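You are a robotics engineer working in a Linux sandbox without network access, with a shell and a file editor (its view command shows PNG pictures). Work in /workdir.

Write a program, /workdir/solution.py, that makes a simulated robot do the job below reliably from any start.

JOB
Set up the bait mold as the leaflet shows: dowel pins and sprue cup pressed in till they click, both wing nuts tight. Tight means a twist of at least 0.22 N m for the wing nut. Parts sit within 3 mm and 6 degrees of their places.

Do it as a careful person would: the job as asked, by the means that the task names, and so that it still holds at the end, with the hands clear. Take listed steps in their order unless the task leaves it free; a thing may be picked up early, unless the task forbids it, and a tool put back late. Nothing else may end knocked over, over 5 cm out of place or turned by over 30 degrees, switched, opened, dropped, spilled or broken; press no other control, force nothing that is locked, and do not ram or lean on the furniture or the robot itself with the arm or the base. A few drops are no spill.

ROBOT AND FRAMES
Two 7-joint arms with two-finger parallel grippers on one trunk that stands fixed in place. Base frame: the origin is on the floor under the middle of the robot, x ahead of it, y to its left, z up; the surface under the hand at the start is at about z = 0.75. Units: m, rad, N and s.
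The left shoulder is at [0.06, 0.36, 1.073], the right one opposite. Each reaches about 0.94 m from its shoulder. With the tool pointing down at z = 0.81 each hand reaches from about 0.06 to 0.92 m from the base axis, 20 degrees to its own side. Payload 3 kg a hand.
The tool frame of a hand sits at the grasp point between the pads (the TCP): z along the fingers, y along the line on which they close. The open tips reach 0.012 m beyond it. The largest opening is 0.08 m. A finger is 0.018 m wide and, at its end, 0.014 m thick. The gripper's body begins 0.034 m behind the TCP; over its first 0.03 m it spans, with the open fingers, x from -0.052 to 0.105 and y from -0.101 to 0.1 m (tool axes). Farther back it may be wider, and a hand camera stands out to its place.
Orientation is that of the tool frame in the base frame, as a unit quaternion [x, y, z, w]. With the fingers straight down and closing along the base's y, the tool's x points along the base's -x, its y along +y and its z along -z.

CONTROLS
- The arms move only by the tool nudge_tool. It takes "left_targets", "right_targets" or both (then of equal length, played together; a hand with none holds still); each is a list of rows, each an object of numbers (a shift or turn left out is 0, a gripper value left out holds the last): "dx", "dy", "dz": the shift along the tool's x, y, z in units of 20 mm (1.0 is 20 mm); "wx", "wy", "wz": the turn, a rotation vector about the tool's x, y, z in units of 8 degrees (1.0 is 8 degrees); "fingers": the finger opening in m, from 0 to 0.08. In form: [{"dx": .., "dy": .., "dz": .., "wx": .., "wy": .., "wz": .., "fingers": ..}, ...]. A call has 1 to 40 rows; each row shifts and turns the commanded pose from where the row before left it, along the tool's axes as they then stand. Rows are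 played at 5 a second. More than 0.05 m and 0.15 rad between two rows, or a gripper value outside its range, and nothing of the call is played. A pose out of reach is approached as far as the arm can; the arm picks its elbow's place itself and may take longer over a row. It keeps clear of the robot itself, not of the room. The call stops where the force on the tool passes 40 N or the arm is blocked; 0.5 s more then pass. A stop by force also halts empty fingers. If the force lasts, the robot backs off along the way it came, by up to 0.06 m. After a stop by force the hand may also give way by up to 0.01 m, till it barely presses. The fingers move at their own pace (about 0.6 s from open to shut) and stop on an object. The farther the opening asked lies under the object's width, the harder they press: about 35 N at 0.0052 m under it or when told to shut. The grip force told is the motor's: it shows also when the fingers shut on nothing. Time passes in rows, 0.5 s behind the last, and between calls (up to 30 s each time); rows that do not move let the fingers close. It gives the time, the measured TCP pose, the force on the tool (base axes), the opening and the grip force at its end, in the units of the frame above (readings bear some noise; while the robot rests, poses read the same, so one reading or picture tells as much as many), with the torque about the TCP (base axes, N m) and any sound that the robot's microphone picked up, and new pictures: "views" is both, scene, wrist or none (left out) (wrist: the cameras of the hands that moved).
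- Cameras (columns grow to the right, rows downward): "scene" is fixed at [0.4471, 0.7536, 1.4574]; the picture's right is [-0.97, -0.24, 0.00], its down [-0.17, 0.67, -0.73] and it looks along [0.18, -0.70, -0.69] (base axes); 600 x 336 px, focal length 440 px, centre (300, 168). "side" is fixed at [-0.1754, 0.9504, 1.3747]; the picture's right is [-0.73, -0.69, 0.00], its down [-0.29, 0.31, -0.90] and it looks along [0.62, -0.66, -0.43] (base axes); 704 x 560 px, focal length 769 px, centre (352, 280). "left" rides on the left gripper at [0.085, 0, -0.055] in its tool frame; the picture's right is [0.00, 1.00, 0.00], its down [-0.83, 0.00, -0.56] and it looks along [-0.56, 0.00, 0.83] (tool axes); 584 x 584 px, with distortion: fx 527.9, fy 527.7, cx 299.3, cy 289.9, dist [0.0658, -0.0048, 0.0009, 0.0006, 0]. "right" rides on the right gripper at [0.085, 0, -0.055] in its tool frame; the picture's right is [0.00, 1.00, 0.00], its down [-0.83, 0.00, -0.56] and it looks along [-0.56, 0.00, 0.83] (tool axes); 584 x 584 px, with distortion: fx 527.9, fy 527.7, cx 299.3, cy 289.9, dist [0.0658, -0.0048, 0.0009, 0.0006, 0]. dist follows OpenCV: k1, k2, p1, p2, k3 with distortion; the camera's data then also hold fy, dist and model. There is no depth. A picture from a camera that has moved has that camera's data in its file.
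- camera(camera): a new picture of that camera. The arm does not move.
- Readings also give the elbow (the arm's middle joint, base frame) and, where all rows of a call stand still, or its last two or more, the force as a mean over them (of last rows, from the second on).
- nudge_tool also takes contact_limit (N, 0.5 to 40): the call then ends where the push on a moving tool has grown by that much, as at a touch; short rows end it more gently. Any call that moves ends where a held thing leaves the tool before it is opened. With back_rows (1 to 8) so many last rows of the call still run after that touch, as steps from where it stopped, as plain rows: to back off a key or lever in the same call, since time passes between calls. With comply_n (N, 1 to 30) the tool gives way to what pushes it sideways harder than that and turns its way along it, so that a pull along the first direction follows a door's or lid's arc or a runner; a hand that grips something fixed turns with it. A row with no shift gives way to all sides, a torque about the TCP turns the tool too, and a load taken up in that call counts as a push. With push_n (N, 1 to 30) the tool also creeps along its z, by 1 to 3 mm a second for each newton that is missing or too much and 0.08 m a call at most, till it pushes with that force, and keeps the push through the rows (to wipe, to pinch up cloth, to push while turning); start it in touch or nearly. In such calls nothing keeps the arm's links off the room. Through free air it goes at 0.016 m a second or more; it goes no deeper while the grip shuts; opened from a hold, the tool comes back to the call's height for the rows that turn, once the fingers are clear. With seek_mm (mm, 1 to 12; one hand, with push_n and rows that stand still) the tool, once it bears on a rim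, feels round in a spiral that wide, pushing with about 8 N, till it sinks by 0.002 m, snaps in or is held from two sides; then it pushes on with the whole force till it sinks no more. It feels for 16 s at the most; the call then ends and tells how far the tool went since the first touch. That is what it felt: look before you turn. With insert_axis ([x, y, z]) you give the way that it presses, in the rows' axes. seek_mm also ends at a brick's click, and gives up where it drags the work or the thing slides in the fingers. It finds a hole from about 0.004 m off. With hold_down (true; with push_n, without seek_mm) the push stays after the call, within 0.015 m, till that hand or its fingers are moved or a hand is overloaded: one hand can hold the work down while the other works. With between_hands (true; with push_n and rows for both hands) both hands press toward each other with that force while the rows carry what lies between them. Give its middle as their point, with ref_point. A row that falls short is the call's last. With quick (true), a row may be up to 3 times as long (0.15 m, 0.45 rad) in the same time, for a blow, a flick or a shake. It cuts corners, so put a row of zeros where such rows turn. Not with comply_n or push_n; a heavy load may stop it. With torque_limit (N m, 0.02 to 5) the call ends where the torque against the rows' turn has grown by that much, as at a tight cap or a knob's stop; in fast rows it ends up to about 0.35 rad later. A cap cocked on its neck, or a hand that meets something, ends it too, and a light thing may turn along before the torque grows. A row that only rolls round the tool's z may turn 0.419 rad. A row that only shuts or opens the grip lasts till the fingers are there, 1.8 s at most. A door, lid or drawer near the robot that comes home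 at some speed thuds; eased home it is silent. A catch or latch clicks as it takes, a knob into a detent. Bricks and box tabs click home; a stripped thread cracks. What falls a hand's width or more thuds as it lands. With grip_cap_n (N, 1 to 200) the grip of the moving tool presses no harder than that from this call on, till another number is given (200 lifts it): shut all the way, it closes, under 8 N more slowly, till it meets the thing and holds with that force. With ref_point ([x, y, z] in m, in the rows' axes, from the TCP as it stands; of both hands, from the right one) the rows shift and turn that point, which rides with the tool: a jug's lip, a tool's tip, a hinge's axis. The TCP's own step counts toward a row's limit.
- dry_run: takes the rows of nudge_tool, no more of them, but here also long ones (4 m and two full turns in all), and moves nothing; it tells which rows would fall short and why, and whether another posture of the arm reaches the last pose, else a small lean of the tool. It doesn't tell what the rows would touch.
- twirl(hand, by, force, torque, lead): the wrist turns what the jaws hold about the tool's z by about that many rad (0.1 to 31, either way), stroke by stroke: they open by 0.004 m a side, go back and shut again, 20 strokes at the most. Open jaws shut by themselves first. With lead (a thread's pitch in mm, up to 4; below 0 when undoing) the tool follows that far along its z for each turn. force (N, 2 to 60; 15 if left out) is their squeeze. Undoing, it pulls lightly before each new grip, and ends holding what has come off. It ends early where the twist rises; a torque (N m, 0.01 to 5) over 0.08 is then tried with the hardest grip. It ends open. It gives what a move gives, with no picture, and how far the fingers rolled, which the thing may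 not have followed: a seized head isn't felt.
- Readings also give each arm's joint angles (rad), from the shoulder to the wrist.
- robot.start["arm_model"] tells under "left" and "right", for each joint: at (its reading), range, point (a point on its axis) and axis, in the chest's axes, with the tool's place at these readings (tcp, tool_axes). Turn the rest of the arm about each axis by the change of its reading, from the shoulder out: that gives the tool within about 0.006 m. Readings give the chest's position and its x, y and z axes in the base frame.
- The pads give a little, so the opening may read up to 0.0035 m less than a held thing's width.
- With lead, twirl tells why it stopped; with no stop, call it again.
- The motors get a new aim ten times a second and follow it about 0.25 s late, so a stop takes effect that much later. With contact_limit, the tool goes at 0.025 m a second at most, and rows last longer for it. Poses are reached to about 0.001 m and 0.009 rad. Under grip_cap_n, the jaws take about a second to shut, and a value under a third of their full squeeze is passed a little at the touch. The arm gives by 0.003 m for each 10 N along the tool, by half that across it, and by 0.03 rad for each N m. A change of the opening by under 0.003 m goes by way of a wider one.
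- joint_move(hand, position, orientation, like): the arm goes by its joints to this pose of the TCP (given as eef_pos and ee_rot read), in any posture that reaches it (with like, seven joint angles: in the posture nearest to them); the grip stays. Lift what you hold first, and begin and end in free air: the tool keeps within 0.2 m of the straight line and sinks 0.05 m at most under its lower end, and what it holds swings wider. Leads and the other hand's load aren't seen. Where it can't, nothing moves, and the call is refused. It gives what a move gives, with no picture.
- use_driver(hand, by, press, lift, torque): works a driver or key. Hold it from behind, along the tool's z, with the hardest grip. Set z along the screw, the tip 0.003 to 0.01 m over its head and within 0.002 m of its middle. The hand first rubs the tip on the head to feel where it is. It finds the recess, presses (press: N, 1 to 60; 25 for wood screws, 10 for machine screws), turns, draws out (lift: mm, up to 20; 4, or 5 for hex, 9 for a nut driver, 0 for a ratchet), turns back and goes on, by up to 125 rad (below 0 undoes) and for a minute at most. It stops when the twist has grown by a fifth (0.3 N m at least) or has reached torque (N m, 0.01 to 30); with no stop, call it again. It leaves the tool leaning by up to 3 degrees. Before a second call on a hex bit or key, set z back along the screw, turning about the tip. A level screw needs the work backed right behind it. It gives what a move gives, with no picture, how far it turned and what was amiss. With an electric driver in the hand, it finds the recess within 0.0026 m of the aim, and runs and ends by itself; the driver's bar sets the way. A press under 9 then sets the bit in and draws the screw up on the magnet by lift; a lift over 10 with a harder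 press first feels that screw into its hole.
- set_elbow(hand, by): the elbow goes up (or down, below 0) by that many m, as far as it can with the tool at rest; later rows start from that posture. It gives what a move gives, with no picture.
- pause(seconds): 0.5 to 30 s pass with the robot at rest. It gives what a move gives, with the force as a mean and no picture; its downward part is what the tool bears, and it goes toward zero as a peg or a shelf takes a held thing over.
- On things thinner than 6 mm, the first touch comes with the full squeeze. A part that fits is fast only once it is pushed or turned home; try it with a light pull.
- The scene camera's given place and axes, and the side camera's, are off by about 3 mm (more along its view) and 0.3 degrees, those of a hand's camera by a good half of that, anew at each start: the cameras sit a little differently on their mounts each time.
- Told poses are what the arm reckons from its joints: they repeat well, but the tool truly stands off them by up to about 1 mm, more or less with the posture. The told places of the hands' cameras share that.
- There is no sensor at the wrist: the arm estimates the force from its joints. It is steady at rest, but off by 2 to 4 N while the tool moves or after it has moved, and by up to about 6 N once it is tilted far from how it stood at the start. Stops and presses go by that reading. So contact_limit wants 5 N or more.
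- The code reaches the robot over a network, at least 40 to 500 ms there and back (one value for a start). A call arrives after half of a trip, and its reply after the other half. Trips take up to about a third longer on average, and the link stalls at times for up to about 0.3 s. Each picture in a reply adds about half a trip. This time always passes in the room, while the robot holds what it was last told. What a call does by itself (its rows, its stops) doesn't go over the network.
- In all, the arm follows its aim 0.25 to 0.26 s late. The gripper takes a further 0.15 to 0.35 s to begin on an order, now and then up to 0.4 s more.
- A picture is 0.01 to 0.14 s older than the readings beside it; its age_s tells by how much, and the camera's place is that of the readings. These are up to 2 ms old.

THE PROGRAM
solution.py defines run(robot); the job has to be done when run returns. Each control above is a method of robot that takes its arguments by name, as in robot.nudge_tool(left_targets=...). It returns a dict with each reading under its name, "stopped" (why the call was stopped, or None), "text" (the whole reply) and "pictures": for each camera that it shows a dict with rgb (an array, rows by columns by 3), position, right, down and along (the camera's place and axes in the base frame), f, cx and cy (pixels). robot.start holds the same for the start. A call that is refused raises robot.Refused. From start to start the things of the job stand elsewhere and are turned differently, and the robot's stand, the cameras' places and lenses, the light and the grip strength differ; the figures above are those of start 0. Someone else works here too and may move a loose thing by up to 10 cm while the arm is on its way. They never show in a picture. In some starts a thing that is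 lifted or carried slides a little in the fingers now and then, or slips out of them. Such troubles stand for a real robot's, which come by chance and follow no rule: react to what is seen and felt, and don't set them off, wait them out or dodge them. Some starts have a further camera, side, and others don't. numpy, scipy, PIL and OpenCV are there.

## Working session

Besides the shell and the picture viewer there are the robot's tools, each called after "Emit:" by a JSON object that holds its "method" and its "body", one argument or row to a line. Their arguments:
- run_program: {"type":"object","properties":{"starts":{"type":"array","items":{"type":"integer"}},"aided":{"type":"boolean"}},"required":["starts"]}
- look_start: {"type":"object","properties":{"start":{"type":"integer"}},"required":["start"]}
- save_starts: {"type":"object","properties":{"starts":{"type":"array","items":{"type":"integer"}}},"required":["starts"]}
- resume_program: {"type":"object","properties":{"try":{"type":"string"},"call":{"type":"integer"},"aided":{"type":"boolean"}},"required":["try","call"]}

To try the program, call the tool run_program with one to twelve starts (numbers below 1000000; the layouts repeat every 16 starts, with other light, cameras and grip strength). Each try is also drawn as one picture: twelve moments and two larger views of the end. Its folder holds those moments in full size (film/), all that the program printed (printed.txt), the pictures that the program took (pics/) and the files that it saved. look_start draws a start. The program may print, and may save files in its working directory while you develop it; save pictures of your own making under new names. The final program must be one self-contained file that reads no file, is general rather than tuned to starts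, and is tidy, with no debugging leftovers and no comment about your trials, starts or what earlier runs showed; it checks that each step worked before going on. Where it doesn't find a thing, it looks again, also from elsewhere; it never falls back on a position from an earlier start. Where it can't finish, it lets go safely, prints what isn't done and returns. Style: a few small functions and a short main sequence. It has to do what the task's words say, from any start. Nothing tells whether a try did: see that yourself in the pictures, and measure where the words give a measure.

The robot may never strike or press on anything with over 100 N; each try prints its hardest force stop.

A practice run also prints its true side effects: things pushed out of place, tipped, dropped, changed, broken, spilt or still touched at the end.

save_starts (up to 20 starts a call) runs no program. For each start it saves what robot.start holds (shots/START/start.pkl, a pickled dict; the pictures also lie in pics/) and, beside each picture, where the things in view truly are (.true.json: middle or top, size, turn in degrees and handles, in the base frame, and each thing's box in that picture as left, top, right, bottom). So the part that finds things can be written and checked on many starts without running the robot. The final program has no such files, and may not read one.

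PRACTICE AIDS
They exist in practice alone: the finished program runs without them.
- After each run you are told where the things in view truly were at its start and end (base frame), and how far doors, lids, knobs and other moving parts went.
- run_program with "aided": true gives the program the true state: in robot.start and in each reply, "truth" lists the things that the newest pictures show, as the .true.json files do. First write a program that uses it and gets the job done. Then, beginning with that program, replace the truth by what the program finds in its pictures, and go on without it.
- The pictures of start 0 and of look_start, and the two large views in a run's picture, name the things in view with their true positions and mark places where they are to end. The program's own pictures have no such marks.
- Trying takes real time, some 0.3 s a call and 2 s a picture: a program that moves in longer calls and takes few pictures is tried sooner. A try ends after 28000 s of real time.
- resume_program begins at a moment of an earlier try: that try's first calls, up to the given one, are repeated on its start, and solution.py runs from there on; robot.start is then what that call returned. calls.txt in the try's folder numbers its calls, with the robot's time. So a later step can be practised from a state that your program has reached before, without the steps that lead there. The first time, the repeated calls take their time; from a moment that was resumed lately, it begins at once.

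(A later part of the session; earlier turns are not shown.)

```bash
cd /workdir && cat dev/p2b.py dev/p3.py
```

```text
# ---------------------------------------------------------------- the parts and their seats

def headings(step, span, *rests):
    return [turn(z=heading) @ rest for rest in rests or [np.eye(4)] for heading in range(0, span, step)]


def tilts(step, most):
    return [turn(x=lean) for lean in range(step, most + 1, step)]


# pose: the tool's, in the part's frame; gap: between the fingers; cost: how much less it is liked
# aside: how far from the middle of the pads, along the tool's x, they touch the part
Grip = collections.namedtuple("Grip", "pose gap cost aside")


def grips(point, spins, gap, depth, cost=0, corners=False, frame=np.eye(4)):
    """Ways to pinch a part at a point: with the pads' middle, that far beyond the TCP, or with their corners."""
    pads = [(0, depth, 0)] + [(x, 9.8, 6) for x in (-6.8, 6.8) if corners]
    return [Grip(shift(*point) @ frame @ turn(z=spin) @ turn(y=pitch) @ shift(-x, 0, -z), gap, cost + extra, x)
            for spin in spins for pitch in range(0, 360, 5) for x, z, extra in pads]


def end_grips(middle, length):
    """Ways to pinch a lying pin or cup from end to end."""
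    return grips((0, 0, middle), (0, 180), length - 1, 9.8, 15, corners=True, frame=turn(x=90))


def rod_grips(shaft):
    """A rod is best held by its handle, with the camera toward its tip; else with the fingertips, anywhere."""
    spots = [(-2.5, 13.6), (-8, 13.6)] + [(x, 2 * shaft - 1) for x in (35, 43, 51, 59, 67)]
    return [grip for spin, cost in ((180, 0), (0, 15))
            for grip in grips((-2.5, 0, 0), (spin,), 13.6, 6.5, cost)
            + [tips for x, gap in spots for tips in grips((x, 0, 0), (spin,), gap, 9.5, 20 + cost / 5)]]


class Kind:
    """A sort of part: how it can lie flat or lean on something, be held, and be turned in its seat."""

    def __init__(self, name, shape, rests, leans, holds, spins, topples=1, step=2.5, slack=(4, 4, 0.3, 0.7, 0.7, 10),
                 colour=None):
        self.name, self.shape, self.rests, self.leans, self.holds, self.spins = name, shape, rests, leans, holds, spins
        self.topples = topples  # the lean from which it no longer stands up by itself
        self.step, self.slack, self.colour = step, slack, colour
        self.skin = shape.skin(2 * step)


ALL_ROUND = range(0, 360, 15)
END_OVER_END = [np.eye(4), turn(x=180)]
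LYING_NUT = [turn(x=98) @ turn(z=11), turn(x=98) @ turn(z=-11), turn(x=116), turn(x=137), turn(x=65)]
LEANING_NUT = headings(24, 360, *(lean @ roll for lean in tilts(24, 168) for roll in headings(30, 180)))
LEANING_ROD = headings(6, 360, *(turn(y=y) for y in (-24, -16, -8, 8, 16, 24)))
LEANING_TOP = headings(6, 360, *(turn(x, y) for x in (-8, 0, 8) for y in (-48, -32, -16, 16, 32, 48)))
DOWEL_PIN = Kind("dowel pin", PIN, [np.eye(4)] + headings(15, 180, turn(x=90)), headings(20, 360, *tilts(18, 72)),
                 [grip for z in (8, -8) for grip in grips((0, 0, z), ALL_ROUND, 8.5, 7.5, corners=True)]
                 + end_grips(0, 25),
                 headings(15, 360, *END_OVER_END), topples=13)
WING_NUT = Kind("wing nut", NUT, headings(15, 180) + headings(20, 360, *LYING_NUT), LEANING_NUT,
                [grip for off in (0, -11, 11)
                 for grip in grips((0, 0, 7), (2.5 * off, 180 + 2.5 * off), 14.3, 8, abs(off) / 3)
                 + grips((0, 0, 12), (90 + off, 270 + off), 38, 4.5, 2 + abs(off) / 3, corners=True)]
                + grips((0, 0, 14.5), (90, 270), 38, 9, 3),
                headings(15, 360), topples=36)
SPRUE_CUP = Kind("sprue cup", CUP, END_OVER_END + headings(20, 360, turn(x=85)), headings(24, 360, *tilts(18, 162)),
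                 grips((0, 0, 22), ALL_ROUND, 21.7, 5, corners=True) + end_grips(14, 28), headings(15, 360), topples=15)
RED_ROD = Kind("thick core rod", THICK_ROD, headings(5, 360), LEANING_ROD, rod_grips(5.5), [np.eye(4)], colour=0)
BLUE_ROD = Kind("thin core rod", THIN_ROD, headings(5, 360), LEANING_ROD, rod_grips(4), [np.eye(4)], colour=2)
MOLD_TOP = Kind("mold top", TOP, headings(6, 360), LEANING_TOP,
                grips((-8, 0, 26), (90, 270), 13.9, 3) + grips((-8, 0, 26), (0, 180), 51.8, 3, 6), [np.eye(4)],
                step=6, slack=(6, 6, 3, 4, 4, 5))

Part = collections.namedtuple("Part", "kind pose")

# spot: of the part's origin in the mold's frame, once it is home
# loose: how much higher it is let go; entry: how much higher than that it begins to go in
Seat = collections.namedtuple("Seat", "name kind spot loose entry")
SEATS = [Seat("right dowel pin", DOWEL_PIN, (*DOWELS[0], -0.5), 5, 8),
         Seat("left dowel pin", DOWEL_PIN, (*DOWELS[1], -0.5), 5, 8),
         Seat("right thin core rod", BLUE_ROD, (-48.7, -17, 0), 0, 7),
         Seat("left thin core rod", BLUE_ROD, (-48.7, 17, 0), 0, 7),
         Seat("right thick core rod", RED_ROD, (-48.7, -51, 0), 0, 8),
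         Seat("left thick core rod", RED_ROD, (-48.7, 51, 0), 0, 8),
         Seat("mold top", MOLD_TOP, (0, 0, 0), 0, 26),
         Seat("right wing nut", WING_NUT, (*STUDS[0], 14), 7.5, 4.5),
         Seat("left wing nut", WING_NUT, (*STUDS[1], 14), 7.5, 4.5),
         Seat("sprue cup", SPRUE_CUP, (*SPRUE, 4), 3, 7)]


# ---------------------------------------------------------------- finding things

def tint(rgb, channel):
    """How much one colour channel stands out from the other two."""
    rest = np.delete(rgb, channel, -1).max(-1)
    return (rgb[..., channel] - rest) / (rgb[..., channel] + rest + 30)


def best(matches):
    return max(matches, key=lambda match: match.merit)


def convincing(kind, match):
    """Tells whether a match is to be believed; the outline of the rods' bright shafts is faint."""
    return match.merit > 25 and match.share > (0.3 if kind.colour is None else 0.24)


def clearly_better(match, rival):
    return rival if rival.merit > 1.3 * max(match.merit, 0) + 20 else match


def board_in(views):
    """Roughly where the green work board lies, as the pose of the mold on it."""
    spots = np.moveaxis(np.mgrid[250:1150:5, -750:750:5, 760:761], 0, -1)[:, :, 0]
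    green = sum(tint(view.sample(view.rgb, view.project(spots)), 1) > 0.06 for view in views) > 0
    crowd = cv2.GaussianBlur(cv2.blur(green * 1.0, (124, 58), borderType=cv2.BORDER_CONSTANT), (0, 0), 4)
    return shift(*spots[np.unravel_index(crowd.argmax(), crowd.shape)] + [-45, 0, 26.3])


def mold_in(views, near, shape=MOLD):
    """The best match of the mold, or of its top on it, within a hand's length of a pose."""
    ground = Relief(near, shape.corners[:, 2].min())
    found = [scan(shape, headings(4, 180), place(near)[:2] + tile + square_grid(40, 5), views, ground, 3.5)[0]
             for tile in square_grid(80, 80)]
    return best(fit(shape, pose @ flip, views, (10, 10, 3, 0.5, 0.5, 4), (12, 6, 4, 2.5))
                for _, pose in sorted(found, key=lambda each: -each[0])[:4] for flip in headings(180, 360))


def leaflet_in(views, board):
    """The best match of the leaflet that stands behind the work board."""
    turns = [turn(z=heading) for heading in range(-30, 31, 3)]
    found = [scan(LEAFLET, turns, moved(board, (x, y, 0))[:2] + square_grid(40, 8), views, Relief(board), 5)[0]
             for x in (240, 320) for y in range(-240, 241, 80)]
    return fit(LEAFLET, max(found, key=lambda each: each[0])[1], views, (20, 20, 1, 0.2, 0.2, 5), (12, 8, 5, 3), sway=1)


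def clues(colour, views, ground):
    """The spots where the pictures show a colour, or edges that run in several directions."""
    spots = ground.spots()
    points = np.dstack([spots, ground.heights + (13 if colour is None else 7)])
    total, seen = np.zeros((2, *ground.CELLS))
    for view in views:
        if colour is None:
            strength = norm(view.edges, axis=2, keepdims=True)
            signs = np.dstack([strength, view.edges]) * strength ** 2
        else:
            signs = np.dstack([tint(view.rgb, colour) > 0.28, 0 * view.edges]).astype(np.float32)
        signs = view.sample(cv2.GaussianBlur(signs * view.clear[..., None], (0, 0), 1.5), view.project(points))
        signs = cv2.GaussianBlur(signs, (0, 0), 3)
        total += signs[..., 0] - norm(signs[..., 1:], axis=2)
        seen += cv2.GaussianBlur(view.shows(points) * 1.0, (0, 0), 3)
    mean = total / (seen + 0.5)
    peaks = (mean == cv2.dilate(mean, np.ones((9, 9)))) & (mean > 0.012) & (spots[..., 0] > ground.front)
    return spots[peaks][np.argsort(-mean[peaks])[:36]]


def views_of(spot, views, ground):
    around = np.insert(spot + square_grid(15, 5), 2, ground.at(spot) + 9, 1)
    return [view for view in views if view.shows(around).mean() > 0.2]


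def refine(kind, pose, views, slack=None, unseen=0.07):
    reach = 1.6 * kind.step * max(view.zoom(place(pose)) for view in views)
    return fit(kind.shape, pose, views, slack or kind.slack, (reach, 5, 4, 3, 2, 2), sway=0.5, unseen=unseen)


def examine(kind, spot, views, ground, thorough):
    """The best match of a kind of part that rests near a spot. If thorough, it may also lean on something there."""
    def best_of(turns, slack):
        found = scan(kind.shape, turns, spot + square_grid(7 * kind.step, kind.step), views, ground, 0.4 * kind.step)
        return best(refine(kind, pose, views, slack) for _, pose in found[:6 if thorough else 3])

    match = best_of(kind.rests, kind.slack)
    uneven = np.ptp(ground.at(spot + square_grid(10 * kind.step, 2))) > 2
    if thorough and uneven and not (convincing(kind, match) and match.share > 0.55):
        match = clearly_better(match, best_of(kind.leans, (4, 4, 3, 6, 6, 10)))
    return match


def second_thoughts(kind, match, earlier, views, ground):
    """The match, or a better one: the part points the other way, leans on something or is as it was earlier."""
    spot, starts = place(match.pose), [earlier]
    if kind is MOLD_TOP:
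        match = best([match, refine(kind, match.pose @ turn(z=180), views)])
    elif np.ptp(ground.at(moved(match.pose, kind.skin)[:, None, :2] + square_grid(4, 4))) > 2:
        turned = shift(*-spot) @ match.pose
        leans = [turn(*lean) @ turn(z=heading) @ turned for lean in square_grid(24, 12) for heading in (-12, 0, 12)]
        starts += [pose for _, pose in scan(kind.shape, leans, spot[:2] + square_grid(7.5, 1.5), views, ground, 1)[:5]]
    return clearly_better(match, best(refine(kind, pose, views, (4, 4, 1.5, 3, 3, 10)) for pose in starts))


def search(wanted, views, ground, thorough):
    """Finds as many as it can of the wanted kinds of part (a Counter); gives (kind, match) pairs."""
    found = []
    for kinds in ((RED_ROD,), (BLUE_ROD,), (MOLD_TOP,), (WING_NUT, SPRUE_CUP, DOWEL_PIN)):
        if not (kinds := [kind for kind in kinds if wanted[kind]]):
            continue
        spots = [(spot, views_of(spot, views, ground)) for spot in clues(kinds[0].colour, views, ground)]
        guesses = [(kind, examine(kind, spot, near, ground, thorough))
                   for spot, near in spots if near for kind in kinds]
        for kind, guess in sorted(guesses, key=lambda each: -each[1].merit):
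            near = views_of(place(guess.pose)[:2], views, ground)
            if guess.merit < 10 or not near or sum(kind is other for other, _ in found) >= wanted[kind]:
                continue
            if refine(kind, guess.pose, near).merit > 0.5 * guess.merit:
                found.append((kind, guess))
                views = [view.without(view.cover(kind.shape, guess.pose, int(kind.step) + 2)) for view in views]
    return found


# ---------------------------------------------------------------- arms

FINGERS_DOWN = turn(y=180)
LENS = shift(85, 0, -55) @ turn(y=-34.2) @ turn(z=90)  # a hand's camera in its tool frame
USUAL_POSTURE = [0, -0.9, 0, 2.7, 0, 1.3, 0]  # joint angles in rad
ROW_UNITS = dict(dx=20, dy=20, dz=20, wx=8, wy=8, wz=8)


def raised(pose, height):
    return shift(z=height) @ pose


def heading_of(pose):
    """How far a tool is turned about the vertical from FINGERS_DOWN."""
    return np.degrees(np.arctan2(-pose[..., 1, 0] - pose[..., 0, 1], pose[..., 1, 1] - pose[..., 0, 0]))


def lean_of(pose):
    return tilt(-pose[..., :3, 2])


def rows_along(poses):
    """The rows of nudge_tool that lead from each pose to the next."""
    rows = []
    for first, second in zip(poses, poses[1:]):
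        change = inv(first) @ second
        values = [*place(change), *rotation_vector(change)]
        rows.append({key: float(value / unit) for (key, unit), value in zip(ROW_UNITS.items(), values)})
    return rows


class Arm:
    """One arm: its readings, its reach and its moves."""

    def __init__(self, robot, name):
        self.robot, self.name, self.reply = robot, name, robot.start
        self.side = 1 if name == "left" else -1
        chest_axes = np.transpose(robot.start["chest axes"])
        self.shoulder = 1000 * (robot.start["chest position"] + chest_axes @ robot.start["arm_model"][name]["point"][1])
        self.home = shift(300, 500 * self.side, 1100) @ FINGERS_DOWN
        self.mount = np.eye(4)  # how the camera truly sits, against its told place
        self.sag = 0  # how much higher this arm is than it reckons, taking the first arm as true
        self.biases = []  # of the pose readings, against the camera's told places
        self.load = None  # the held part, with its pose in the tool frame
        self.origin = None  # where that part was picked up
        self.heard_click = False
        self.view()
        self.aim = self.pose

    def reading(self, key):
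        return np.array(self.reply[f"{self.name}_{key}"])

    def read_pose(self):
        pose = shift(*1000 * self.reading("eef_pos"))
        pose[:3, :3] = Rotation.from_quat(self.reading("ee_rot")).as_matrix()
        return pose

    @property
    def pose(self):
        return raised(stepped(self.read_pose(), np.mean(self.biases, 0)), self.sag)

    @property
    def gap(self):
        return 1000 * float(self.reading("finger_gap"))

    @property
    def fell_short(self):
        return "out of reach" in self.reply["text"]

    @property
    def wrist_flipped(self):
        return abs(self.reading("joint angles")[4]) > 2

    def view(self):
        """What the camera showed at the end of the last move, apart from the fingers."""
        view = View(self.reply["pictures"][self.name], self)
        self.biases.append(step_between(self.read_pose(), view.told @ inv(LENS)))
        return view.without(view.cover(fingers(self.gap, self.gap), self.pose, 6))

    def bearing(self, point):
        return np.degrees(np.arctan2(point[..., 1] - self.shoulder[1], point[..., 0] - self.shoulder[0]))

    def easy_heading(self, point):
        """The heading at which the last joint stands in the middle of its range."""
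        return self.bearing(point) - 45 * self.side

    def roll(self, pose):
        return (heading_of(pose) - self.easy_heading(place(pose)) + 180) % 360 - 180

    def stretch(self, pose):
        """The distance from the shoulder to the wrist."""
        along = pose[..., :3, 2]
        flange = place(pose) - 207 * along - self.shoulder
        across = flange - (flange * along).sum(-1, keepdims=True) * along
        return norm(flange - 88 * across / norm(across, axis=-1, keepdims=True), axis=-1)

    def strain(self, pose):
        """How awkward a pose is; infinite where it is out of reach."""
        stretch, roll = self.stretch(pose), abs(self.roll(pose))
        reaching = np.maximum(stretch - 620, 0) / 25 + np.maximum(stretch - 690, 0) / 3
        return np.where((stretch < 714) & (roll < 150), lean_of(pose) / 5 + (roll / 110) ** 4 + reaching, np.inf)

    def viewpoint(self, target, distance, heading=0, pitch=0):
        """A pose from which the camera faces the target, leaning outward as far as the reach asks."""
        for lean in range(0, 45, 5):
            bearing = self.bearing(target)
            lens = turn(z=bearing) @ turn(y=-lean) @ turn(z=heading - bearing) @ turn(y=180 - pitch) @ LENS
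            pose = shift(*(target - place(lens))) @ lens @ shift(z=-distance) @ inv(LENS)
            if self.stretch(pose) < 695 and self.strain(pose) < np.inf:
                return pose
        return None

    def coordinates(self, pose):
        """A pose's place, its lean as a rotation vector (x, y) and its heading within the last joint's range."""
        axis = np.array([pose[1, 2], -pose[0, 2]])
        lean = axis / max(norm(axis), 1e-9) * lean_of(pose)
        return np.r_[place(pose), lean, self.easy_heading(place(pose)) + self.roll(pose)]

    def path(self, stops, step=40, swing=8):
        """Poses a row apart through the given ones."""
        poses = [stops[0]]
        for first, second in zip(stops, stops[1:]):
            a, b = self.coordinates(first), self.coordinates(second)
            distance, lean, roll = (norm(each) for each in np.split(b - a, [3, 5]))
            count = int(max(distance / step, np.hypot(lean, roll + 0.3 * lean) / swing)) + 1
            poses += [shift(*at[:3]) @ turn(*at[3:5]) @ turn(z=at[5]) @ FINGERS_DOWN
                      for at in np.linspace(a, b, count + 1)[1:]]
        return poses

    def could_go(self, *stops):
        rows = rows_along(self.path([self.aim, *stops], 200, 50))
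        try:
            return "fall short" not in self.robot.dry_run(**{f"{self.name}_targets": rows})["text"]
        except self.robot.Refused:
            return False

    def command(self, control, **arguments):
        try:
            self.reply = control(**arguments)
        except self.robot.Refused as refusal:
            self.aim = self.pose
            raise Trouble(f"the {self.name} arm refused a move: {refusal}") from refusal
        self.heard_click |= any(sound in self.reply.get("heard", "") for sound in ("snap", "click"))

    def play(self, rows, **options):
        """Plays rows; tells whether they ran to their end."""
        for begin in range(0, len(rows), 40):
            given = {key: value for key, value in options.items() if key != "views" or begin + 40 >= len(rows)}
            self.command(self.robot.nudge_tool, **{f"{self.name}_targets": rows[begin:begin + 40]}, **given)
            if cut_short := self.reply["stopped"] or self.fell_short:
                self.aim = self.pose
                break
        if self.load and (self.gap < 3 or "left the tool" in str(self.reply["stopped"])):
            raise Trouble(f"the {self.load.kind.name} slipped out of the fingers")
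        return not cut_short

    def go(self, *stops, opening=None, step=40, swing=8, rest=0, **options):
        rows = rows_along(self.path([self.aim, *stops], step, swing)) + [{}] * rest
        if opening is not None:
            rows[0]["fingers"] = opening / 1000
        self.aim = stops[-1]
        return self.play(rows, **options)

    def take_place(self):
        """Counts further moves from the place where the tool truly is."""
        self.aim = shift(*(place(self.pose) - place(self.aim))) @ self.aim

    def grip(self, opening):
        return self.play([{"fingers": opening / 1000}])

    def unwind(self):
        """Draws the hand up and back as far as its joints allow, then takes it home into the usual posture."""
        for spot in (np.r_[place(self.aim)[:2], self.home[2, 3] - 100], place(self.home)):
            for _ in range(16):
                self.go(shift(*(spot - place(self.aim))) @ self.aim)
                if not self.fell_short:
                    break
        self.command(self.robot.joint_move, hand=self.name, position=(place(self.home) / 1000).tolist(),
                     orientation=Rotation.from_matrix(self.home[:3, :3]).as_quat().tolist(), like=USUAL_POSTURE)
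        self.aim = self.pose

    def settle(self, pose):
        """Goes to a pose close by and takes out what the arm is off it."""
        self.go(stepped(self.aim, step_between(self.pose, pose)), step=15)
        for _ in range(6):
            error = step_between(self.pose, pose)
            if norm(error[:2]) < 0.35 and abs(error[2]) < 0.8 and norm(error[3:]) < 0.3:
                break
            self.go(stepped(self.aim, 0.6 * error))
        if norm(step_between(self.pose, pose)) > 4:
            raise Trouble(f"the {self.name} hand does not get to its place")

    def sink(self, level, force=6, step=1.5):
        """Goes straight down to a level, unless it meets something; tells how far above it that was."""
        self.go(raised(self.aim, level - self.pose[2, 3]), step=step, contact_limit=force)
        return self.pose[2, 3] - level

    def feel_way_in(self, force=9):
        """Slides the held part round on a hole's rim till it sinks in."""
        down = -self.pose[2, :3]
        self.play([{}] * 10, push_n=force, seek_mm=3, insert_axis=down.round(3).tolist())
        self.aim = raised(self.pose, -0.4 * force)
```

```bash
cd /workdir && cat dev/p4.py dev/p5.py
```

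```text
# ---------------------------------------------------------------- the bench

def depth_in(ground, points, pose):
    """How deep the points of a body at a pose reach into the ground."""
    points = moved(pose, points)
    return (ground.at(points) - points[:, 2]).max()


def levelled(pose):
    return shift(*place(pose)) @ turn(z=np.degrees(np.arctan2(pose[1, 0], pose[0, 0])))


class Bench:
    """What is known of the things on the table, and the arms' ways among them."""

    def __init__(self, robot):
        self.arms = [Arm(robot, "right"), Arm(robot, "left")]
        self.working = None  # the arm that is over the table
        pictures = robot.start["pictures"]
        self.board = board_in([View(pictures[name]) for name in ("scene", "side") if name in pictures])
        self.mold = self.board.copy()
        self.leaflet = []
        self.loose = []  # the parts that lie about
        self.decoys = []  # what looked like a part and was none
        self.seated = {}  # for each filled seat, its part's pose in the mold's frame
        self.done = set()  # the seats whose parts are home
        self.lost = None  # the spot where a part has just gone missing

    def fixtures(self):
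        return [(MOLD, self.mold), (PLATE, self.mold), (PADS, self.board), (RACKS, self.board)] + self.leaflet

    def parts(self, *but):
        return ([(seat.kind.shape, self.mold @ pose) for seat, pose in self.seated.items()]
                + [(part.kind.shape, part.pose) for part in self.loose if all(part is not other for other in but)])

    def ground(self, *but):
        """The relief of all known things, but for some loose parts."""
        return Relief(self.board).plus([(BOARD, self.board)] + self.fixtures() + self.parts(*but))

    def forget(self, part):
        self.loose = [other for other in self.loose if other is not part]

    def unseat(self, seat):
        """Counts a seat's part among the loose ones again."""
        self.done.discard(seat)
        self.loose.append(Part(seat.kind, self.mold @ self.seated.pop(seat)))

    def unexplained(self, view, but=None, bare=True):
        """The view without the known things; if bare, only the outlines go of those on which a part may lie."""
        margin = max(2, round(1.2 * view.focal[0] / (view.pose[2, 3] - self.board[2, 3] - TABLE_LEVEL)))
        known = view.trace(BOARD, self.board, margin + 1)
        for shape, pose in self.fixtures() + self.parts(but) + [(STUD_PAIR, self.mold)]:
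            if shape is TOP:
                known *= 1 - view.cover(TOP, pose, 0)
            known |= (view.trace if bare and shape in (MOLD, PLATE, RACKS, TOP) else view.cover)(shape, pose, margin)
        return view.without(known)

    # ------------------------------------------------ moving

    def use(self, arm):
        """Takes the other arm out of the way; with None, both."""
        for other in self.arms:
            if other is not arm and norm(place(other.aim) - place(other.home)) > 20:
                self.move(other, other.home)
        if arm and arm.wrist_flipped and not arm.load:
            arm.unwind()
        self.working = arm

    def route(self, arm, goal, opening=0):
        """The stops of a way that passes over all that is known, drawing back from the leaflet if need be."""
        ground = self.ground().widened(10)
        ground.heights = np.maximum(ground.heights, self.board[2, 3] + 2)
        points = hand_points(0, 10 * np.ceil(max(arm.gap, opening) / 10))
        if arm.load:
            points = np.vstack([points, moved(arm.load.pose, arm.load.kind.skin)])
        routes = []
        for edge in self.board[0, 3] + np.array([1000, 70, 0, -80]):
            stops = [arm.aim, *(shift(x=min(0, edge - pose[0, 3])) @ pose for pose in (arm.aim, goal)), goal]
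            level = max(pose[2, 3] + depth_in(ground, points, pose) for pose in arm.path(stops, 15)) + 10
            stops = [raised(pose, max(0, level - pose[2, 3])) for pose in stops] + [goal]
            poses = np.array(arm.path([arm.aim, *stops]))
            beyond = max(arm.stretch(poses).max() - 712, abs(arm.roll(poses)).max() - 158, 0)
            routes.append((len(poses) + level / 20 + 5 * beyond, stops))
        return min(routes, key=lambda each: each[0])[1]

    def move(self, arm, goal, **options):
        """Takes an arm to a pose; where its joints do not get there, once more from the usual posture."""
        for _ in range(2):
            if arm.go(*self.route(arm, goal, options.get("opening", 0)), step=30 if arm.load else 40, **options):
                if norm(place(arm.pose) - place(arm.aim)) > 1.5:
                    arm.take_place()
                return
            if not arm.fell_short:
                break
            arm.unwind()
        raise Trouble(f"the {arm.name} arm was stopped on its way")

    def travel(self, arm, goal, **options):
        self.use(arm)
        self.move(arm, goal, **options)

    def look(self, arm, pose, **options):
        self.travel(arm, pose, rest=2, views="wrist", **options)
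        return arm.view()

    def tour(self, arm, poses):
        """Views from those of the poses that can be reached and are free."""
        ground, views = self.ground().widened(10), []
        for pose in poses:
            if pose is not None and depth_in(ground, hand_points(0, 80), pose) < -10:
                with contextlib.suppress(Trouble):
                    views.append(self.look(arm, pose))
        return views

    def nearest_arm(self, point):
        return min(self.arms, key=lambda arm: norm((point - arm.shoulder)[:2]) - 60 * (arm is self.working))

    # ------------------------------------------------ looking

    def find_mold(self, arm):
        """Looks for the mold from above, where it was and then around; gives the view that showed it."""
        for offset in sorted(square_grid(200, 200), key=norm):
            near = shift(*offset) @ self.mold
            for view in self.tour(arm, [arm.viewpoint(place(near), 330, 0, -10)]):
                match = mold_in([self.mold_view(arm, view)], near, self.mold_shape())
                if match.share > 0.5 and match.merit > 300:
                    self.mold = levelled(match.pose)
                    return view
        raise Trouble("the mold is not to be found")

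    def mold_shape(self):
        return TOP if any(seat.kind is MOLD_TOP for seat in self.seated) else MOLD

    def mold_view(self, arm, view):
        """The view without what hides the mold; the top, once it is on, hides what was put in before it."""
        things = self.parts() + ([(arm.load.kind.shape, arm.pose @ arm.load.pose)] if arm.load else [])
        hidden = np.zeros_like(view.clear)
        for shape, pose in things:
            covered = view.cover(shape, pose, 4)
            hidden = hidden * (1 - covered) if shape is self.mold_shape() else hidden | covered
        return view.without(hidden)

    def measure_mold(self, arm, view):
        """Takes the mold's pose from a close view; tells whether it was still near its place."""
        match = fit(self.mold_shape(), self.mold, [self.mold_view(arm, view)], (3, 3, 2, 0.15, 0.15, 1.5),
                    (20, 8, 5, 4, 3, 2.5), sway=0.02)
        if match.share > 0.35:
            self.mold = levelled(match.pose)
        return match.share > 0.35

    def survey(self, arm, sweep=0):
        """Views of an arm's side of the table; each further sweep reaches farther and looks from elsewhere."""
        stations = [(60 * (-1) ** (i + sweep), y * (1 + sweep / 4), TABLE_LEVEL)
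                    for i, y in enumerate(range(-340, 300, 105), 1) if (y > 0) == (arm.side > 0)]
        return self.tour(arm, [arm.viewpoint(moved(self.board, station), 400, -35 * arm.side * sweep, -15)
                               for station in sorted(stations, key=lambda station: -abs(station[1]))])

    def calibrate(self, arm):
        """Learns how an arm's camera sits by looking at the mold from all round; gives the wide views."""
        for _ in range(3):
            wide = [self.find_mold(arm)] + self.survey(arm)
            target = moved(self.mold, (0, 35 * arm.side, 0))
            aspects = (210, 0, 0), (170, 90, 0), (210, 180, 0), (190, 120, -25)
            close = self.tour(arm, [arm.viewpoint(target, distance, -arm.side * heading, pitch)
                                    for distance, heading, pitch in aspects])
            match = fit(MOLD, self.mold, wide + close, (10, 10, 5, 0.3, 0.3, 3), (24, 12, 6, 4, 2.5, 2, 2),
                        sway=0.25, calibrate=arm)
            if match.share > 0.5:
                arm.sag = 0 if arm is self.arms[0] else self.board[2, 3] - match.pose[2, 3]
                self.mold = raised(levelled(match.pose), arm.sag)
                self.board[2, 3] = self.mold[2, 3]
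                return wide
            arm.mount = np.eye(4)
        raise Trouble("the pictures of the mold do not agree")

    def explore(self):
        views = [view for arm in self.arms for view in self.calibrate(arm)]
        self.board = levelled(best(fit(BOARD, start, views, (10, 10, 0.02, 0.02, 0.02, 2), (24, 12, 6, 4), sway=0.7)
                                   for start in (self.mold, self.board)).pose)
        self.leaflet = [(LEAFLET, leaflet_in(views, self.board).pose)]
        self.take_stock(views)

    def take_stock(self, views, thorough=False):
        """Searches views for the parts that are neither seated nor known; if thorough, also on other things."""
        wanted = collections.Counter(seat.kind for seat in SEATS if seat not in self.seated)
        wanted.subtract(part.kind for part in self.loose)
        views = [self.unexplained(view, bare=thorough) for view in views]
        views = [view.without(sum(view.cover(part.kind.shape, part.pose) for part in self.decoys)) for view in views]
        self.loose += [Part(kind, match.pose) for kind, match in search(wanted, views, self.ground(), thorough)]


# ---------------------------------------------------------------- choosing a grip

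# goal: the part's pose where it is let go; seat: the one it goes into there, if any
Plan = collections.namedtuple("Plan", "arm part grip opening goal seat")
RELEASE = 5  # how far the fingers open to let a part go


def free_grips(part, ground):
    """The grips that fit among a part's neighbours, as (grip, opening, cost); none with the pads' raised corners."""
    reliefs = [(ground.widened(6), 18, 0), (ground.widened(2), 9, 3), (ground, 6, 12)]
    for grip in part.kind.holds:
        pose = part.pose @ grip.pose
        if lean_of(pose) < 52 and abs(pose[2, 1]) < 0.45 and grip.aside * pose[2, 0] < 0.6:
            for relief, room, cost in reliefs:
                if depth_in(relief, hand_points(grip.gap, grip.gap + room), pose) < 0:
                    yield grip, grip.gap + room, grip.cost + cost + 20 * abs(pose[2, 1])
                    break


def choose(bench, part, ground, goals, costs, whim, seat=None):
    """The easiest plan to take a part to one of the goals, or None. With whim, less easy ones have a chance."""
    holds = list(free_grips(part, ground))
    if not holds or not goals:
        return None
    most_lean, ground = (35, ground) if seat else (66, ground.widened(4))
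    tools = np.array([grip.pose for grip, _, _ in holds])
    picks, puts = part.pose @ tools, np.array(goals)[None] @ tools[:, None]
    lowest = functools.reduce(np.minimum, (puts[..., 2, :] @ [*corner, 1] for corner in WRIST.corners))
    costs = np.where((lean_of(puts) > most_lean) | (lowest < bench.board[2, 3] + BOARD_LEVEL), np.inf, costs)
    likes = np.array([cost for _, _, cost in holds]) + whim * np.random.rand(len(holds))
    totals = np.array([(likes + arm.strain(picks) + arm.strain(raised(picks, 60)))[:, None] + costs
                       + arm.strain(puts) + arm.strain(raised(puts, 60)) + 3 * (arm is not bench.working)
                       for arm in bench.arms])
    refusals = 0
    for index in np.argsort(totals, None)[:min(np.isfinite(totals).sum(), 40000)]:
        side, hold, goal = np.unravel_index(index, totals.shape)
        arm, (grip, opening, _), pick, put = bench.arms[side], holds[hold], picks[hold], puts[hold, goal]
        hand = hand_points(grip.gap, grip.gap + RELEASE - Relief.CELL)  # the relief makes things up to a cell wider
        if np.isfinite(totals[side, hold, goal]) and depth_in(ground, hand, put) < 0:
            bench.use(arm)
            if not arm.could_go(raised(pick, 60), pick):
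                totals[side, hold] = np.inf
            elif arm.could_go(raised(pick, 60), raised(put, 60), put):
                return Plan(arm, part, grip, opening, goals[goal], seat)
            refusals += 1
            if refusals > 60:
                break
    return None


def plan_to_seat(bench, part, ground, seat, whim):
    goals = [bench.mold @ raised(shift(*seat.spot), seat.loose) @ spin for spin in seat.kind.spins]
    return choose(bench, part, ground, goals, 0, whim, seat)


def free_spots(bench, part, count=4):
    """Bare places on the work board, far from other things and from the seats, and near the mold."""
    ground = bench.ground(part).plus((seat.kind.shape, bench.mold @ shift(*seat.spot)) for seat in SEATS)
    level = bench.board[2, 3] + BOARD_LEVEL
    room = cv2.distanceTransform((abs(ground.heights - level) < 1).astype(np.uint8), cv2.DIST_L2, 5) * ground.CELL
    spots = ground.spots()
    merit = np.minimum(room, 45) - norm(spots - place(bench.mold)[:2], axis=2) / 15 - 1000 * (room < 22)
    merit[norm(spots - place(part.pose)[:2], axis=2) < 30] -= 20
    for _ in range(count):
        spot = spots[np.unravel_index(merit.argmax(), merit.shape)]
        merit[norm(spots - spot, axis=2) < 70] = -2000
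        yield np.r_[spot, level]


def lean_from_seated(kind, pose):
    return min(tilt((pose @ inv(spin))[:3, 2]) for spin in kind.spins[::24])


def resting_goals(bench, part, turns, step):
    """The poses at which a part, turned in one of these ways, has room on a free spot."""
    skin, ground = part.kind.skin, bench.ground(part).widened(6)
    turns = headings(step, 360, *(raised(turned, -moved(turned, skin)[:, 2].min()) for turned in turns))
    goals = (shift(*spot) @ turned for spot in free_spots(bench, part) for turned in turns)
    return [goal for goal in goals if depth_in(ground, skin, goal) < 1]


def least_lean(bench, part, ground):
    """How nearly upright a part could hang under a hand that points straight down."""
    return min((lean_from_seated(part.kind, FINGERS_DOWN @ inv(grip.pose)) for grip, _, _ in free_grips(part, ground)
                if min(arm.strain(part.pose @ grip.pose) for arm in bench.arms) < 14), default=180)


def plan_to_set_down(bench, part, ground, whim):
    """A plan to stand a part on a free spot or else to lay it there so that it can be stood up next."""
    kind = part.kind
    most = np.clip(lean_from_seated(kind, part.pose) - 55, 1, kind.topples)
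    turns = [turned for turned in (turn(x=x) for x in np.arange(0, 360, 2.5)) if lean_from_seated(kind, turned) <= most]
    goals = resting_goals(bench, part, turns, 15)
    plan = choose(bench, part, ground, goals, [1.5 * lean_from_seated(kind, goal) for goal in goals], whim)
    if plan or most == 1:
        return plan
    turns = [shift(*-place(part.pose)) @ part.pose] + [turn(x=x) for x in (98, -98, 125)]
    goals = resting_goals(bench, part, turns, 30)
    return choose(bench, part, ground, goals, [least_lean(bench, Part(kind, goal), ground) for goal in goals], whim)


def in_the_way(bench, plan):
    """A loose part that the hand or the carried part would touch, or None."""
    part, grip = plan.part, plan.grip
    points = np.vstack([moved(part.pose @ grip.pose, hand_points(grip.gap, plan.opening)),
                        moved(plan.goal @ grip.pose, hand_points(grip.gap, grip.gap + RELEASE)),
                        moved(plan.goal, part.kind.skin)])
    for other in bench.loose:
        relief = Relief(bench.board, -100).plus([(other.kind.shape, other.pose)]).widened(2)
        if other is not part and depth_in(relief, points, np.eye(4)) > 0:
            return other
    return None


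def plan_for(bench, part, seat, whim):
    """A plan that takes a part to its seat or at least to a better place, if need be through other loose parts."""
    grounds = bench.ground(part), bench.ground(*bench.loose)
    plans = itertools.chain((plan_to_seat(bench, part, ground, seat, whim) for ground in grounds),
                            (plan_to_set_down(bench, part, ground, whim) for ground in grounds))
    return next(filter(None, plans), None)


def snag(ground, points, pose, way):
    """How deep the points of a body reach into the ground while it is shifted from a pose."""
    return max(depth_in(ground, points, shift(*share * way) @ pose) for share in np.linspace(0.1, 1, 10))


def room_after(part, ground, way):
    """How well a part could be gripped after a shift, less what it would climb over or fall from."""
    skin, goal = part.kind.skin, shift(*way) @ part.pose
    rise = depth_in(ground, skin, goal)
    count = len(list(free_grips(Part(part.kind, raised(goal, rise)), ground))) * (goal[0, 3] > ground.front + 40)
    return np.log1p(count) - max(snag(ground, skin, part.pose, way), 1) - abs(rise) / 30 - norm(way) / 50


def plan_to_drag(bench, arm, part, whim):
    """A pose with the shut fingertips on top of a part, and the shift that draws it to where it has more room."""
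    ground, hand = bench.ground(part), hand_points(0, 0)
    alone = Relief(bench.board, -100).plus([(part.kind.shape, part.pose)])
    middle = moved(part.pose, part.kind.skin).mean(0)
    tools = [shift(*middle) @ shift(*off) @ turned
             for off in square_grid(18, 3) for turned in headings(30, 360, FINGERS_DOWN)]
    tools = [raised(tool, depth_in(alone, hand, tool)) for tool in tools if arm.strain(tool) < 10]
    tools.sort(key=lambda tool: norm((place(tool) - middle)[:2]) / 3 - tool[2, 3] + arm.strain(tool))
    near = ground.widened(2)
    tools = [tool for tool in tools if depth_in(near, hand, tool) < -1.5]
    ways = [length * turned[:3, 0] for turned in headings(30, 360) for length in (25, 50)]
    for way in sorted(ways, key=lambda way: -room_after(part, ground, way) - 0.2 * whim * np.random.rand()):
        for tool in tools[:150]:
            if snag(near, hand, tool, way) < -1.5:
                return tool, way
    raise Trouble(f"there is no way to get at the {part.kind.name}")
```

```bash
cd /workdir && cat dev/p6.py
```

```text
# ---------------------------------------------------------------- finding a part and picking it up

def alike(first, second):
    return norm(place(first) - place(second)) < 5 and abs(first[:3, 2] @ second[:3, 2]) > 0.97


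def shows_colour(kind, pose, view):
    """Tells whether a rod's handle has its colour in a view."""
    colours = view.rgb[(view.cover(ROD_HANDLE, pose, 0) & view.clear) > 0]
    return (tint(colours, kind.colour) > 0.08).sum() > 0.35 * len(colours)


def inspect(bench, part):
    """Looks closely at a part from one side after another till two views agree; gives it anew, or None."""
    spot, kind, ground = place(part.pose), part.kind, bench.ground(part)
    arm, views, pose, sure = bench.nearest_arm(spot), [], part.pose, False
    for heading in (0, -80, 60, -150):
        for view in bench.tour(arm, [arm.viewpoint(spot, 120 + 30 * kind.step, arm.side * heading, -10)]):
            views.append(bench.unexplained(view, but=part))
            match = second_thoughts(kind, examine(kind, spot[:2], views, ground, True), pose, views, ground)
            sure, pose = convincing(kind, match) and alike(match.pose, pose), match.pose
        if len(views) > 1 and (sure or not convincing(kind, match)):
            break
    else:
        sure = len(views) > 2
    if kind.colour is not None:
        pose = pose @ turn(x=-np.degrees(np.arctan2(pose[2, 1], pose[2, 2])))  # a rod's roll does not show
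        sure = sure and any(shows_colour(kind, pose, view) for view in views)
    bench.forget(part)
    if sure:
        bench.loose.append(Part(kind, pose))
    return bench.loose[-1] if sure else None


def searches(bench):
    """Views in which to search for a missing part: round where it was lost, then all over the table."""
    if bench.lost is not None:
        spot, bench.lost = np.r_[bench.lost[:2], bench.board[2, 3] + TABLE_LEVEL], None
        arm = bench.nearest_arm(spot)
        yield bench.tour(arm, [arm.viewpoint(spot, 340, arm.side * heading, -15) for heading in (0, -80, 50)])
    for sweep in range(3):
        views = [view for arm in sorted(bench.arms, key=lambda arm: arm is not bench.working)
                 for view in bench.survey(arm, sweep)]
        bench.loose = []
        yield views


def find(bench, kind, near):
    """A loose part of a kind, freshly seen; of several, the nearest to a point."""
    def candidates():
        parts = [part for part in bench.loose if part.kind is kind]
        return sorted(parts, key=lambda part: norm(place(part.pose) - near))

    if bench.lost is None and candidates():
        part = candidates()[0]
        if seen := inspect(bench, part):
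            return seen
        bench.lost = place(part.pose)
    for views in searches(bench):
        for _ in range(2):
            bench.take_stock(views)
            bench.take_stock(views, thorough=True)
            for part in candidates():
                if seen := inspect(bench, part):
                    return seen
                bench.decoys.append(part)
    bench.decoys = []
    raise Trouble(f"no {kind.name} is to be found")


def approach(bench, plan):
    """Brings the open hand over a part and makes sure that it is still there; gives it as it is seen now."""
    arm, part, above = plan.arm, plan.part, raised(plan.part.pose @ plan.grip.pose, 45)
    views = [bench.unexplained(bench.look(arm, above, opening=plan.opening), but=part)]
    starts = [stepped(part.pose, [0, 0, 0, 0, 0, heading]) for heading in (0, -4, 4)]
    match = best(refine(part.kind, start, views, (2, 2, 0.1, 0.2, 0.2, 3), unseen=0) for start in starts)
    if convincing(part.kind, match) and alike(match.pose, part.pose):
        bench.forget(part)
        bench.loose.append(Part(part.kind, match.pose))
    elif (seen := inspect(bench, part)) and alike(seen.pose, part.pose):
        bench.loose[-1] = part
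        bench.travel(arm, above)
    else:
        bench.lost = None if seen else place(part.pose)
        raise Trouble(f"the {part.kind.name} is not where it was")
    return bench.loose[-1]


def lower_around(bench, arm, part, target):
    """Lowers the open fingers round a part. Where the tips have to be very low, they feel for the ground."""
    level, room = target[2, 3], -depth_in(bench.ground(part), fingers(arm.gap, arm.gap).corners, target)
    arm.settle(raised(target, 30))
    if arm.sink(level + 4, step=3) < 2:
        arm.sink(level - (room + 4.5 if room < 4.5 else 0), step=1)
    if arm.pose[2, 3] > level + 2.5:
        arm.go(raised(target, 45))
        raise Trouble(f"the fingers met something above the {part.kind.name}")


def pick_up(bench, plan):
    arm, grip, part = plan.arm, plan.grip, approach(bench, plan)
    target = part.pose @ grip.pose
    lower_around(bench, arm, part, target)
    miss = place(inv(arm.pose) @ target) * [1, 0, 1]
    if not arm.grip(0):  # the tips have caught on the ground
        arm.go(raised(arm.aim, 1))
        arm.grip(0)
    if abs(arm.gap - grip.gap) > 1.5 + grip.gap / 20:
        if arm.gap < 3:
            bench.forget(part)
            bench.lost = place(part.pose)
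            if not arm.reply["stopped"]:
                bench.decoys.append(part)
        arm.grip(plan.opening)
        arm.go(raised(target, 45))
        raise Trouble(f"the fingers did not close on the {part.kind.name}")
    bench.forget(part)
    arm.load, arm.origin = Part(part.kind, shift(*miss) @ inv(grip.pose)), part.pose
    arm.go(raised(target, 30), step=10)


def let_go(arm):
    """Opens the fingers a little and rises; gives the part as it was left."""
    part, arm.load = Part(arm.load.kind, arm.pose @ arm.load.pose), None
    arm.grip(arm.gap + RELEASE)
    arm.go(raised(arm.aim, 45), step=15)
    return part


def drag(bench, part, whim):
    """Presses lightly on a part that leaves the fingers no room, and draws it into the open."""
    arm = bench.nearest_arm(place(part.pose))
    tool, way = plan_to_drag(bench, arm, part, whim)
    bench.travel(arm, raised(tool, 30), opening=0)
    arm.settle(raised(tool, 12))
    if abs(arm.sink(tool[2, 3] - 5, step=1) - 5) < 4:
        arm.go(shift(*way) @ arm.aim, step=3, push_n=6)
        arm.aim = raised(arm.pose, -2.5)
    arm.go(raised(arm.aim, 45), step=15)
    bench.forget(part)
    bench.lost = place(arm.pose)


def set_down(bench, arm, goal):
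    target = goal @ inv(arm.load.pose)
    bench.travel(arm, raised(target, 12))
    arm.sink(target[2, 3] - 4, force=5, step=1)
    bench.loose.append(let_go(arm))


# ---------------------------------------------------------------- putting a part in

def measure_load(bench, arm, view):
    """Takes from a view how the part sits in the fingers, where it may have slid or turned."""
    kind, held = arm.load
    views = [view.without(sum(view.trace(*thing) for thing in [(MOLD, bench.mold)] + bench.parts()))]
    steady = fit(kind.shape, arm.pose @ held, views, (0.5, 0.2, 0.7, 0.3, 0.7, 1.5), (8, 5, 4, 3, 2.5),
                 arm.pose, 0.02, 0)
    slid = best(fit(kind.shape, arm.pose @ turn(y=angle) @ held, views, (1.5, 0.3, 4, 1, 4, 3), (24, 8, 5, 4, 3, 2.5),
                    arm.pose, 0.02, 0) for angle in (0, -10, 10, -20, 20))
    match = clearly_better(steady, slid) if slid.share > steady.share else steady
    if match.merit > 10:
        arm.load = Part(kind, inv(arm.pose) @ match.pose)


def look_at_mold(bench, arm, tool):
    """A view from a pose given in the mold's frame, with the mold measured afresh unless the held top hides it."""
    for _ in range(2):
        view = bench.look(arm, bench.mold @ tool)
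        if (arm.load and arm.load.kind is MOLD_TOP) or bench.measure_mold(arm, view):
            return view
        bench.find_mold(arm)
    raise Trouble("the mold cannot be made out")


def line_up(bench, arm, goal, height):
    """Holds the part at a height over its goal (in the mold's frame); gives the tool's level at that goal."""
    measure_load(bench, arm, look_at_mold(bench, arm, raised(goal @ inv(arm.load.pose), height + 12)))
    target = bench.mold @ goal @ inv(arm.load.pose)
    arm.settle(raised(target, height))
    return target[2, 3]


def put_in(bench, arm, seat, goal):
    for _ in range(3):
        level = line_up(bench, arm, goal, seat.entry + 4)
        allowed = min(seat.entry / 2, 3)
        if arm.sink(level - 1.5, force=7) > allowed + 1.5:
            arm.feel_way_in()
            arm.sink(level - 1.5, force=7)
        if arm.pose[2, 3] < level + allowed:
            let_go(arm)
            bench.seated[seat] = goal
            return
        arm.go(raised(arm.aim, level + seat.entry + 14 - arm.pose[2, 3]), step=10)
    raise Trouble(f"the {seat.name} does not go in")


def stands_in(seat, pose):
    """Tells whether a part at a pose in the mold's frame is in a seat, if perhaps not yet home."""
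    off = place(pose) - seat.spot
    askew = min(norm(rotation_vector(pose @ inv(spin))) for spin in seat.kind.spins)
    return norm(off[:2]) < 1.8 and off[2] < seat.loose + 2.5 and askew < 10


def bring(bench, seat, whim):
    """Finds a part for a seat and puts it in; if need be, it first stands the part up or clears its way."""
    for _ in range(6):
        part = find(bench, seat.kind, moved(bench.mold, seat.spot))
        if stands_in(seat, inv(bench.mold) @ part.pose):
            bench.forget(part)
            bench.seated[seat] = inv(bench.mold) @ part.pose
            return
        plan = plan_for(bench, part, seat, whim)
        if other := plan and in_the_way(bench, plan):
            if not (other := inspect(bench, other)):
                continue
            plan = plan_to_set_down(bench, other, bench.ground(other), whim)
            part = other if any(free_grips(part, bench.ground(part))) else part
        if not plan:
            drag(bench, part, whim)
            continue
        goal = inv(bench.mold) @ plan.goal
        if plan.seat and seat.kind is MOLD_TOP:
            check_rods(bench, plan.arm, raised(goal @ plan.grip.pose, 70))
        pick_up(bench, plan)
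        if plan.seat:
            put_in(bench, plan.arm, seat, goal)
            return
        set_down(bench, plan.arm, plan.goal)
    raise Trouble(f"the {seat.name} does not come to lie handily")


# ---------------------------------------------------------------- making a part fast and checking it

def upright_tool(bench, spot):
    """The arm and the pose, in the mold's frame, that most easily have the fingers straight down at a spot."""
    tools = shift(*spot) @ np.array(headings(15, 360, FINGERS_DOWN))
    options = [(arm.strain(raised(bench.mold @ tool, 50)) + 3 * (arm is not bench.working)
                + norm(rotation_vector(inv(arm.aim) @ bench.mold @ tool)) / 90, arm, tool)
               for arm in bench.arms for tool in tools]
    return min(options, key=lambda option: option[0])[1:]


def press(bench, seat):
    """Pushes a part home with the shut fingers; it has to click and to end at the right height."""
    def clicked():
        return any(each.heard_click for each in bench.arms)

    arm, tool = upright_tool(bench, np.add(seat.spot, (0, 0, seat.kind.shape.corners[:, 2].max() + 12)))
    look_at_mold(bench, arm, raised(tool, 30))
    arm.grip(0)
    target = bench.mold @ tool
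    arm.settle(raised(target, seat.loose + 6))
    for force in (15, 25):
        proud = arm.sink(target[2, 3] - 8, force, step=1) - 8
        if proud < 1.5 and clicked():
            break
    arm.go(raised(target, 30), step=10)
    if abs(proud) > 2 or not clicked():
        bench.unseat(seat)
        raise Trouble(f"the {seat.name} has not clicked home")
    bench.seated[seat] = shift(*(seat.spot - place(bench.seated[seat]))) @ bench.seated[seat]
    for each in bench.arms:
        each.heard_click = False


def nut_on_stud(bench, arm, seat, tool):
    """The pose of the nut on a stud, in the mold's frame."""
    view = look_at_mold(bench, arm, raised(tool, 55))
    views = [view.without(view.trace(TOP, bench.mold))]
    starts = [bench.mold @ raised(shift(*seat.spot), rise) @ turned
              for rise in (0, 4, 8) for turned in headings(15, 180)]
    match = best(fit(NUT, start, views, (0.4, 0.4, 2, 0.3, 0.3, 10), (5, 4, 3, 2.5), sway=0.1) for start in starts)
    if not convincing(WING_NUT, match):
        bench.unseat(seat)
        raise Trouble(f"the {seat.name} is not on its stud")
    bench.seated[seat] = inv(bench.mold) @ match.pose
    return bench.seated[seat]


LEAD, TIGHT = 1.25, 0.6  # the studs' thread, in mm a turn; the twist that is aimed at, in N m


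def twist(arm, slack_torque):
    """Turns a gripped nut clockwise as far as the wrist likes to go; tells whether it became tight."""
    by = arm.roll(arm.aim) + 90
    if arm.go(arm.aim @ shift(z=LEAD * by / 360) @ turn(z=by), swing=12, torque_limit=0.35):
        return False
    for _ in range(8):
        arm.go(arm.aim @ turn(z=6), rest=3)
        if arm.reading("torque")[2] - slack_torque > TIGHT:
            return True
    return False


def run_down(arm, lowest):
    """Screws the nut between the open fingers down in half turns; tells whether it became tight."""
    level, slack_torques = arm.pose[2, 3], []
    for _ in range(20):
        slack_torques.append(arm.reading("torque")[2])
        start = arm.roll(arm.aim)
        arm.grip(0)
        tight = arm.gap > 11 and twist(arm, np.mean(slack_torques))
        arm.grip(50)
        if tight:
            return True
        level = max(level - LEAD * (start - arm.roll(arm.aim)) / 360, lowest)
        arm.take_place()
        arm.go(raised(arm.aim, level - arm.aim[2, 3]) @ turn(z=-180 * (arm.roll(arm.aim) < -60)), swing=22)
    return False


def tighten(bench, seat):
    """Takes a nut on its stud by the hub, with the wings across the fingers, and screws it tight."""
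    arm, tool = upright_tool(bench, seat.spot)
    nut = nut_on_stud(bench, arm, seat, tool)
    hub = bench.mold @ shift(*seat.spot[:2], nut[2, 3] + 14.5) @ levelled(shift(*-place(nut)) @ nut) @ FINGERS_DOWN
    hub = hub @ turn(z=arm.roll(hub) - (arm.roll(hub) + 70) % 180 + 70)
    bench.travel(arm, raised(hub, 25), opening=50)
    arm.settle(raised(hub, 22))
    arm.sink(hub[2, 3], step=3)
    tight = run_down(arm, moved(bench.mold, seat.spot)[2] + 14.5)
    arm.take_place()
    arm.go(raised(arm.aim, 30))
    if nut_on_stud(bench, arm, seat, tool)[2, 3] > seat.spot[2] + 2.5 or not tight:
        raise Trouble(f"the {seat.name} is not down and tight")


def out_of_groove(kind, home, view):
    """Tells whether a rod's handle fails to show its colour where it belongs, or the rod shows beside its groove."""
    match = fit(kind.shape, home, [view], (1, 1, 0.15, 0.1, 0.2, 0.7), (12, 5, 4, 3, 2.5), sway=0.02, unseen=0)
    beside = match.share > 0.4 and norm(place(match.pose - home)) > 2.5
    return beside or not shows_colour(kind, home, view)


def check_rods(bench, arm, tool):
    """Looks from a pose in the mold's frame whether the rods that were put in lie in their grooves."""
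    view = look_at_mold(bench, arm, tool)
    for seat in [seat for seat in bench.seated if seat.kind in (BLUE_ROD, RED_ROD)]:
        home = bench.mold @ shift(*seat.spot)
        if view.shows(moved(home, ROD_HANDLE.corners)).mean() > 0.8 and out_of_groove(seat.kind, home, view):
            bench.unseat(seat)
            raise Trouble(f"the {seat.name} does not lie in its groove")


def check_top(bench, arm, seat):
    """Looks from two sides whether the top lies flat on the mold."""
    views = bench.tour(arm, [arm.viewpoint(place(bench.mold), 240, -arm.side * heading, -10) for heading in (0, 90)])
    match = fit(TOP, bench.mold, views, (1, 1, 3, 1, 1, 1), (12, 6, 4, 3, 2.5), sway=0.2)
    off = moved(inv(bench.mold) @ match.pose, TOP.corners) - TOP.corners
    if not convincing(MOLD_TOP, match) or abs(off).max() > 2.5:
        bench.unseat(seat)
        raise Trouble("the top does not lie flat on the mold")


def install(bench, seat, whim):
    if seat not in bench.seated:
        bring(bench, seat, whim)
    arm = bench.working
    if seat.kind is WING_NUT:
        tighten(bench, seat)
    elif seat.kind in (DOWEL_PIN, SPRUE_CUP):
        press(bench, seat)
    elif seat.kind is MOLD_TOP:
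        check_top(bench, arm, seat)
    else:
        check_rods(bench, arm, inv(bench.mold) @ raised(arm.aim, 25))
    bench.done.add(seat)


# ---------------------------------------------------------------- the job

def empty_hands(bench):
    """Puts back what a hand still holds, and notes where a hand has lost its part."""
    for arm in bench.arms:
        if arm.load:
            load, arm.load = arm.load, None
            arm.grip(0)
            if arm.gap > 3:
                arm.load = load
                set_down(bench, arm, arm.origin)
            else:
                bench.lost = place(arm.pose)
                arm.grip(14)


def set_up(bench):
    """Installs the parts in the leaflet's order, trying each several times."""
    setbacks = collections.Counter()
    while seat := next((seat for seat in SEATS if seat not in bench.done), None):
        try:
            empty_hands(bench)
            install(bench, seat, whim=2 * setbacks[seat])
        except Trouble as trouble:
            print(f"{seat.name}: {trouble}")
            setbacks[seat] += 1
            if setbacks[seat] == 8:
                raise Trouble(f"gave up on the {seat.name}") from trouble


def park(bench):
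    empty_hands(bench)
    bench.use(None)


def run(robot):
    cv2.setNumThreads(1)
    bench = Bench(robot)
    for steps in ((Bench.explore, set_up), (park,)):
        try:
            for step in steps:
                step(bench)
        except Trouble as trouble:
            print(f"Stopped: {trouble}")
    left_to_do = [seat.name for seat in SEATS if seat not in bench.done]
    print("Not done: " + ", ".join(left_to_do) if left_to_do else "The mold is set up.")
```

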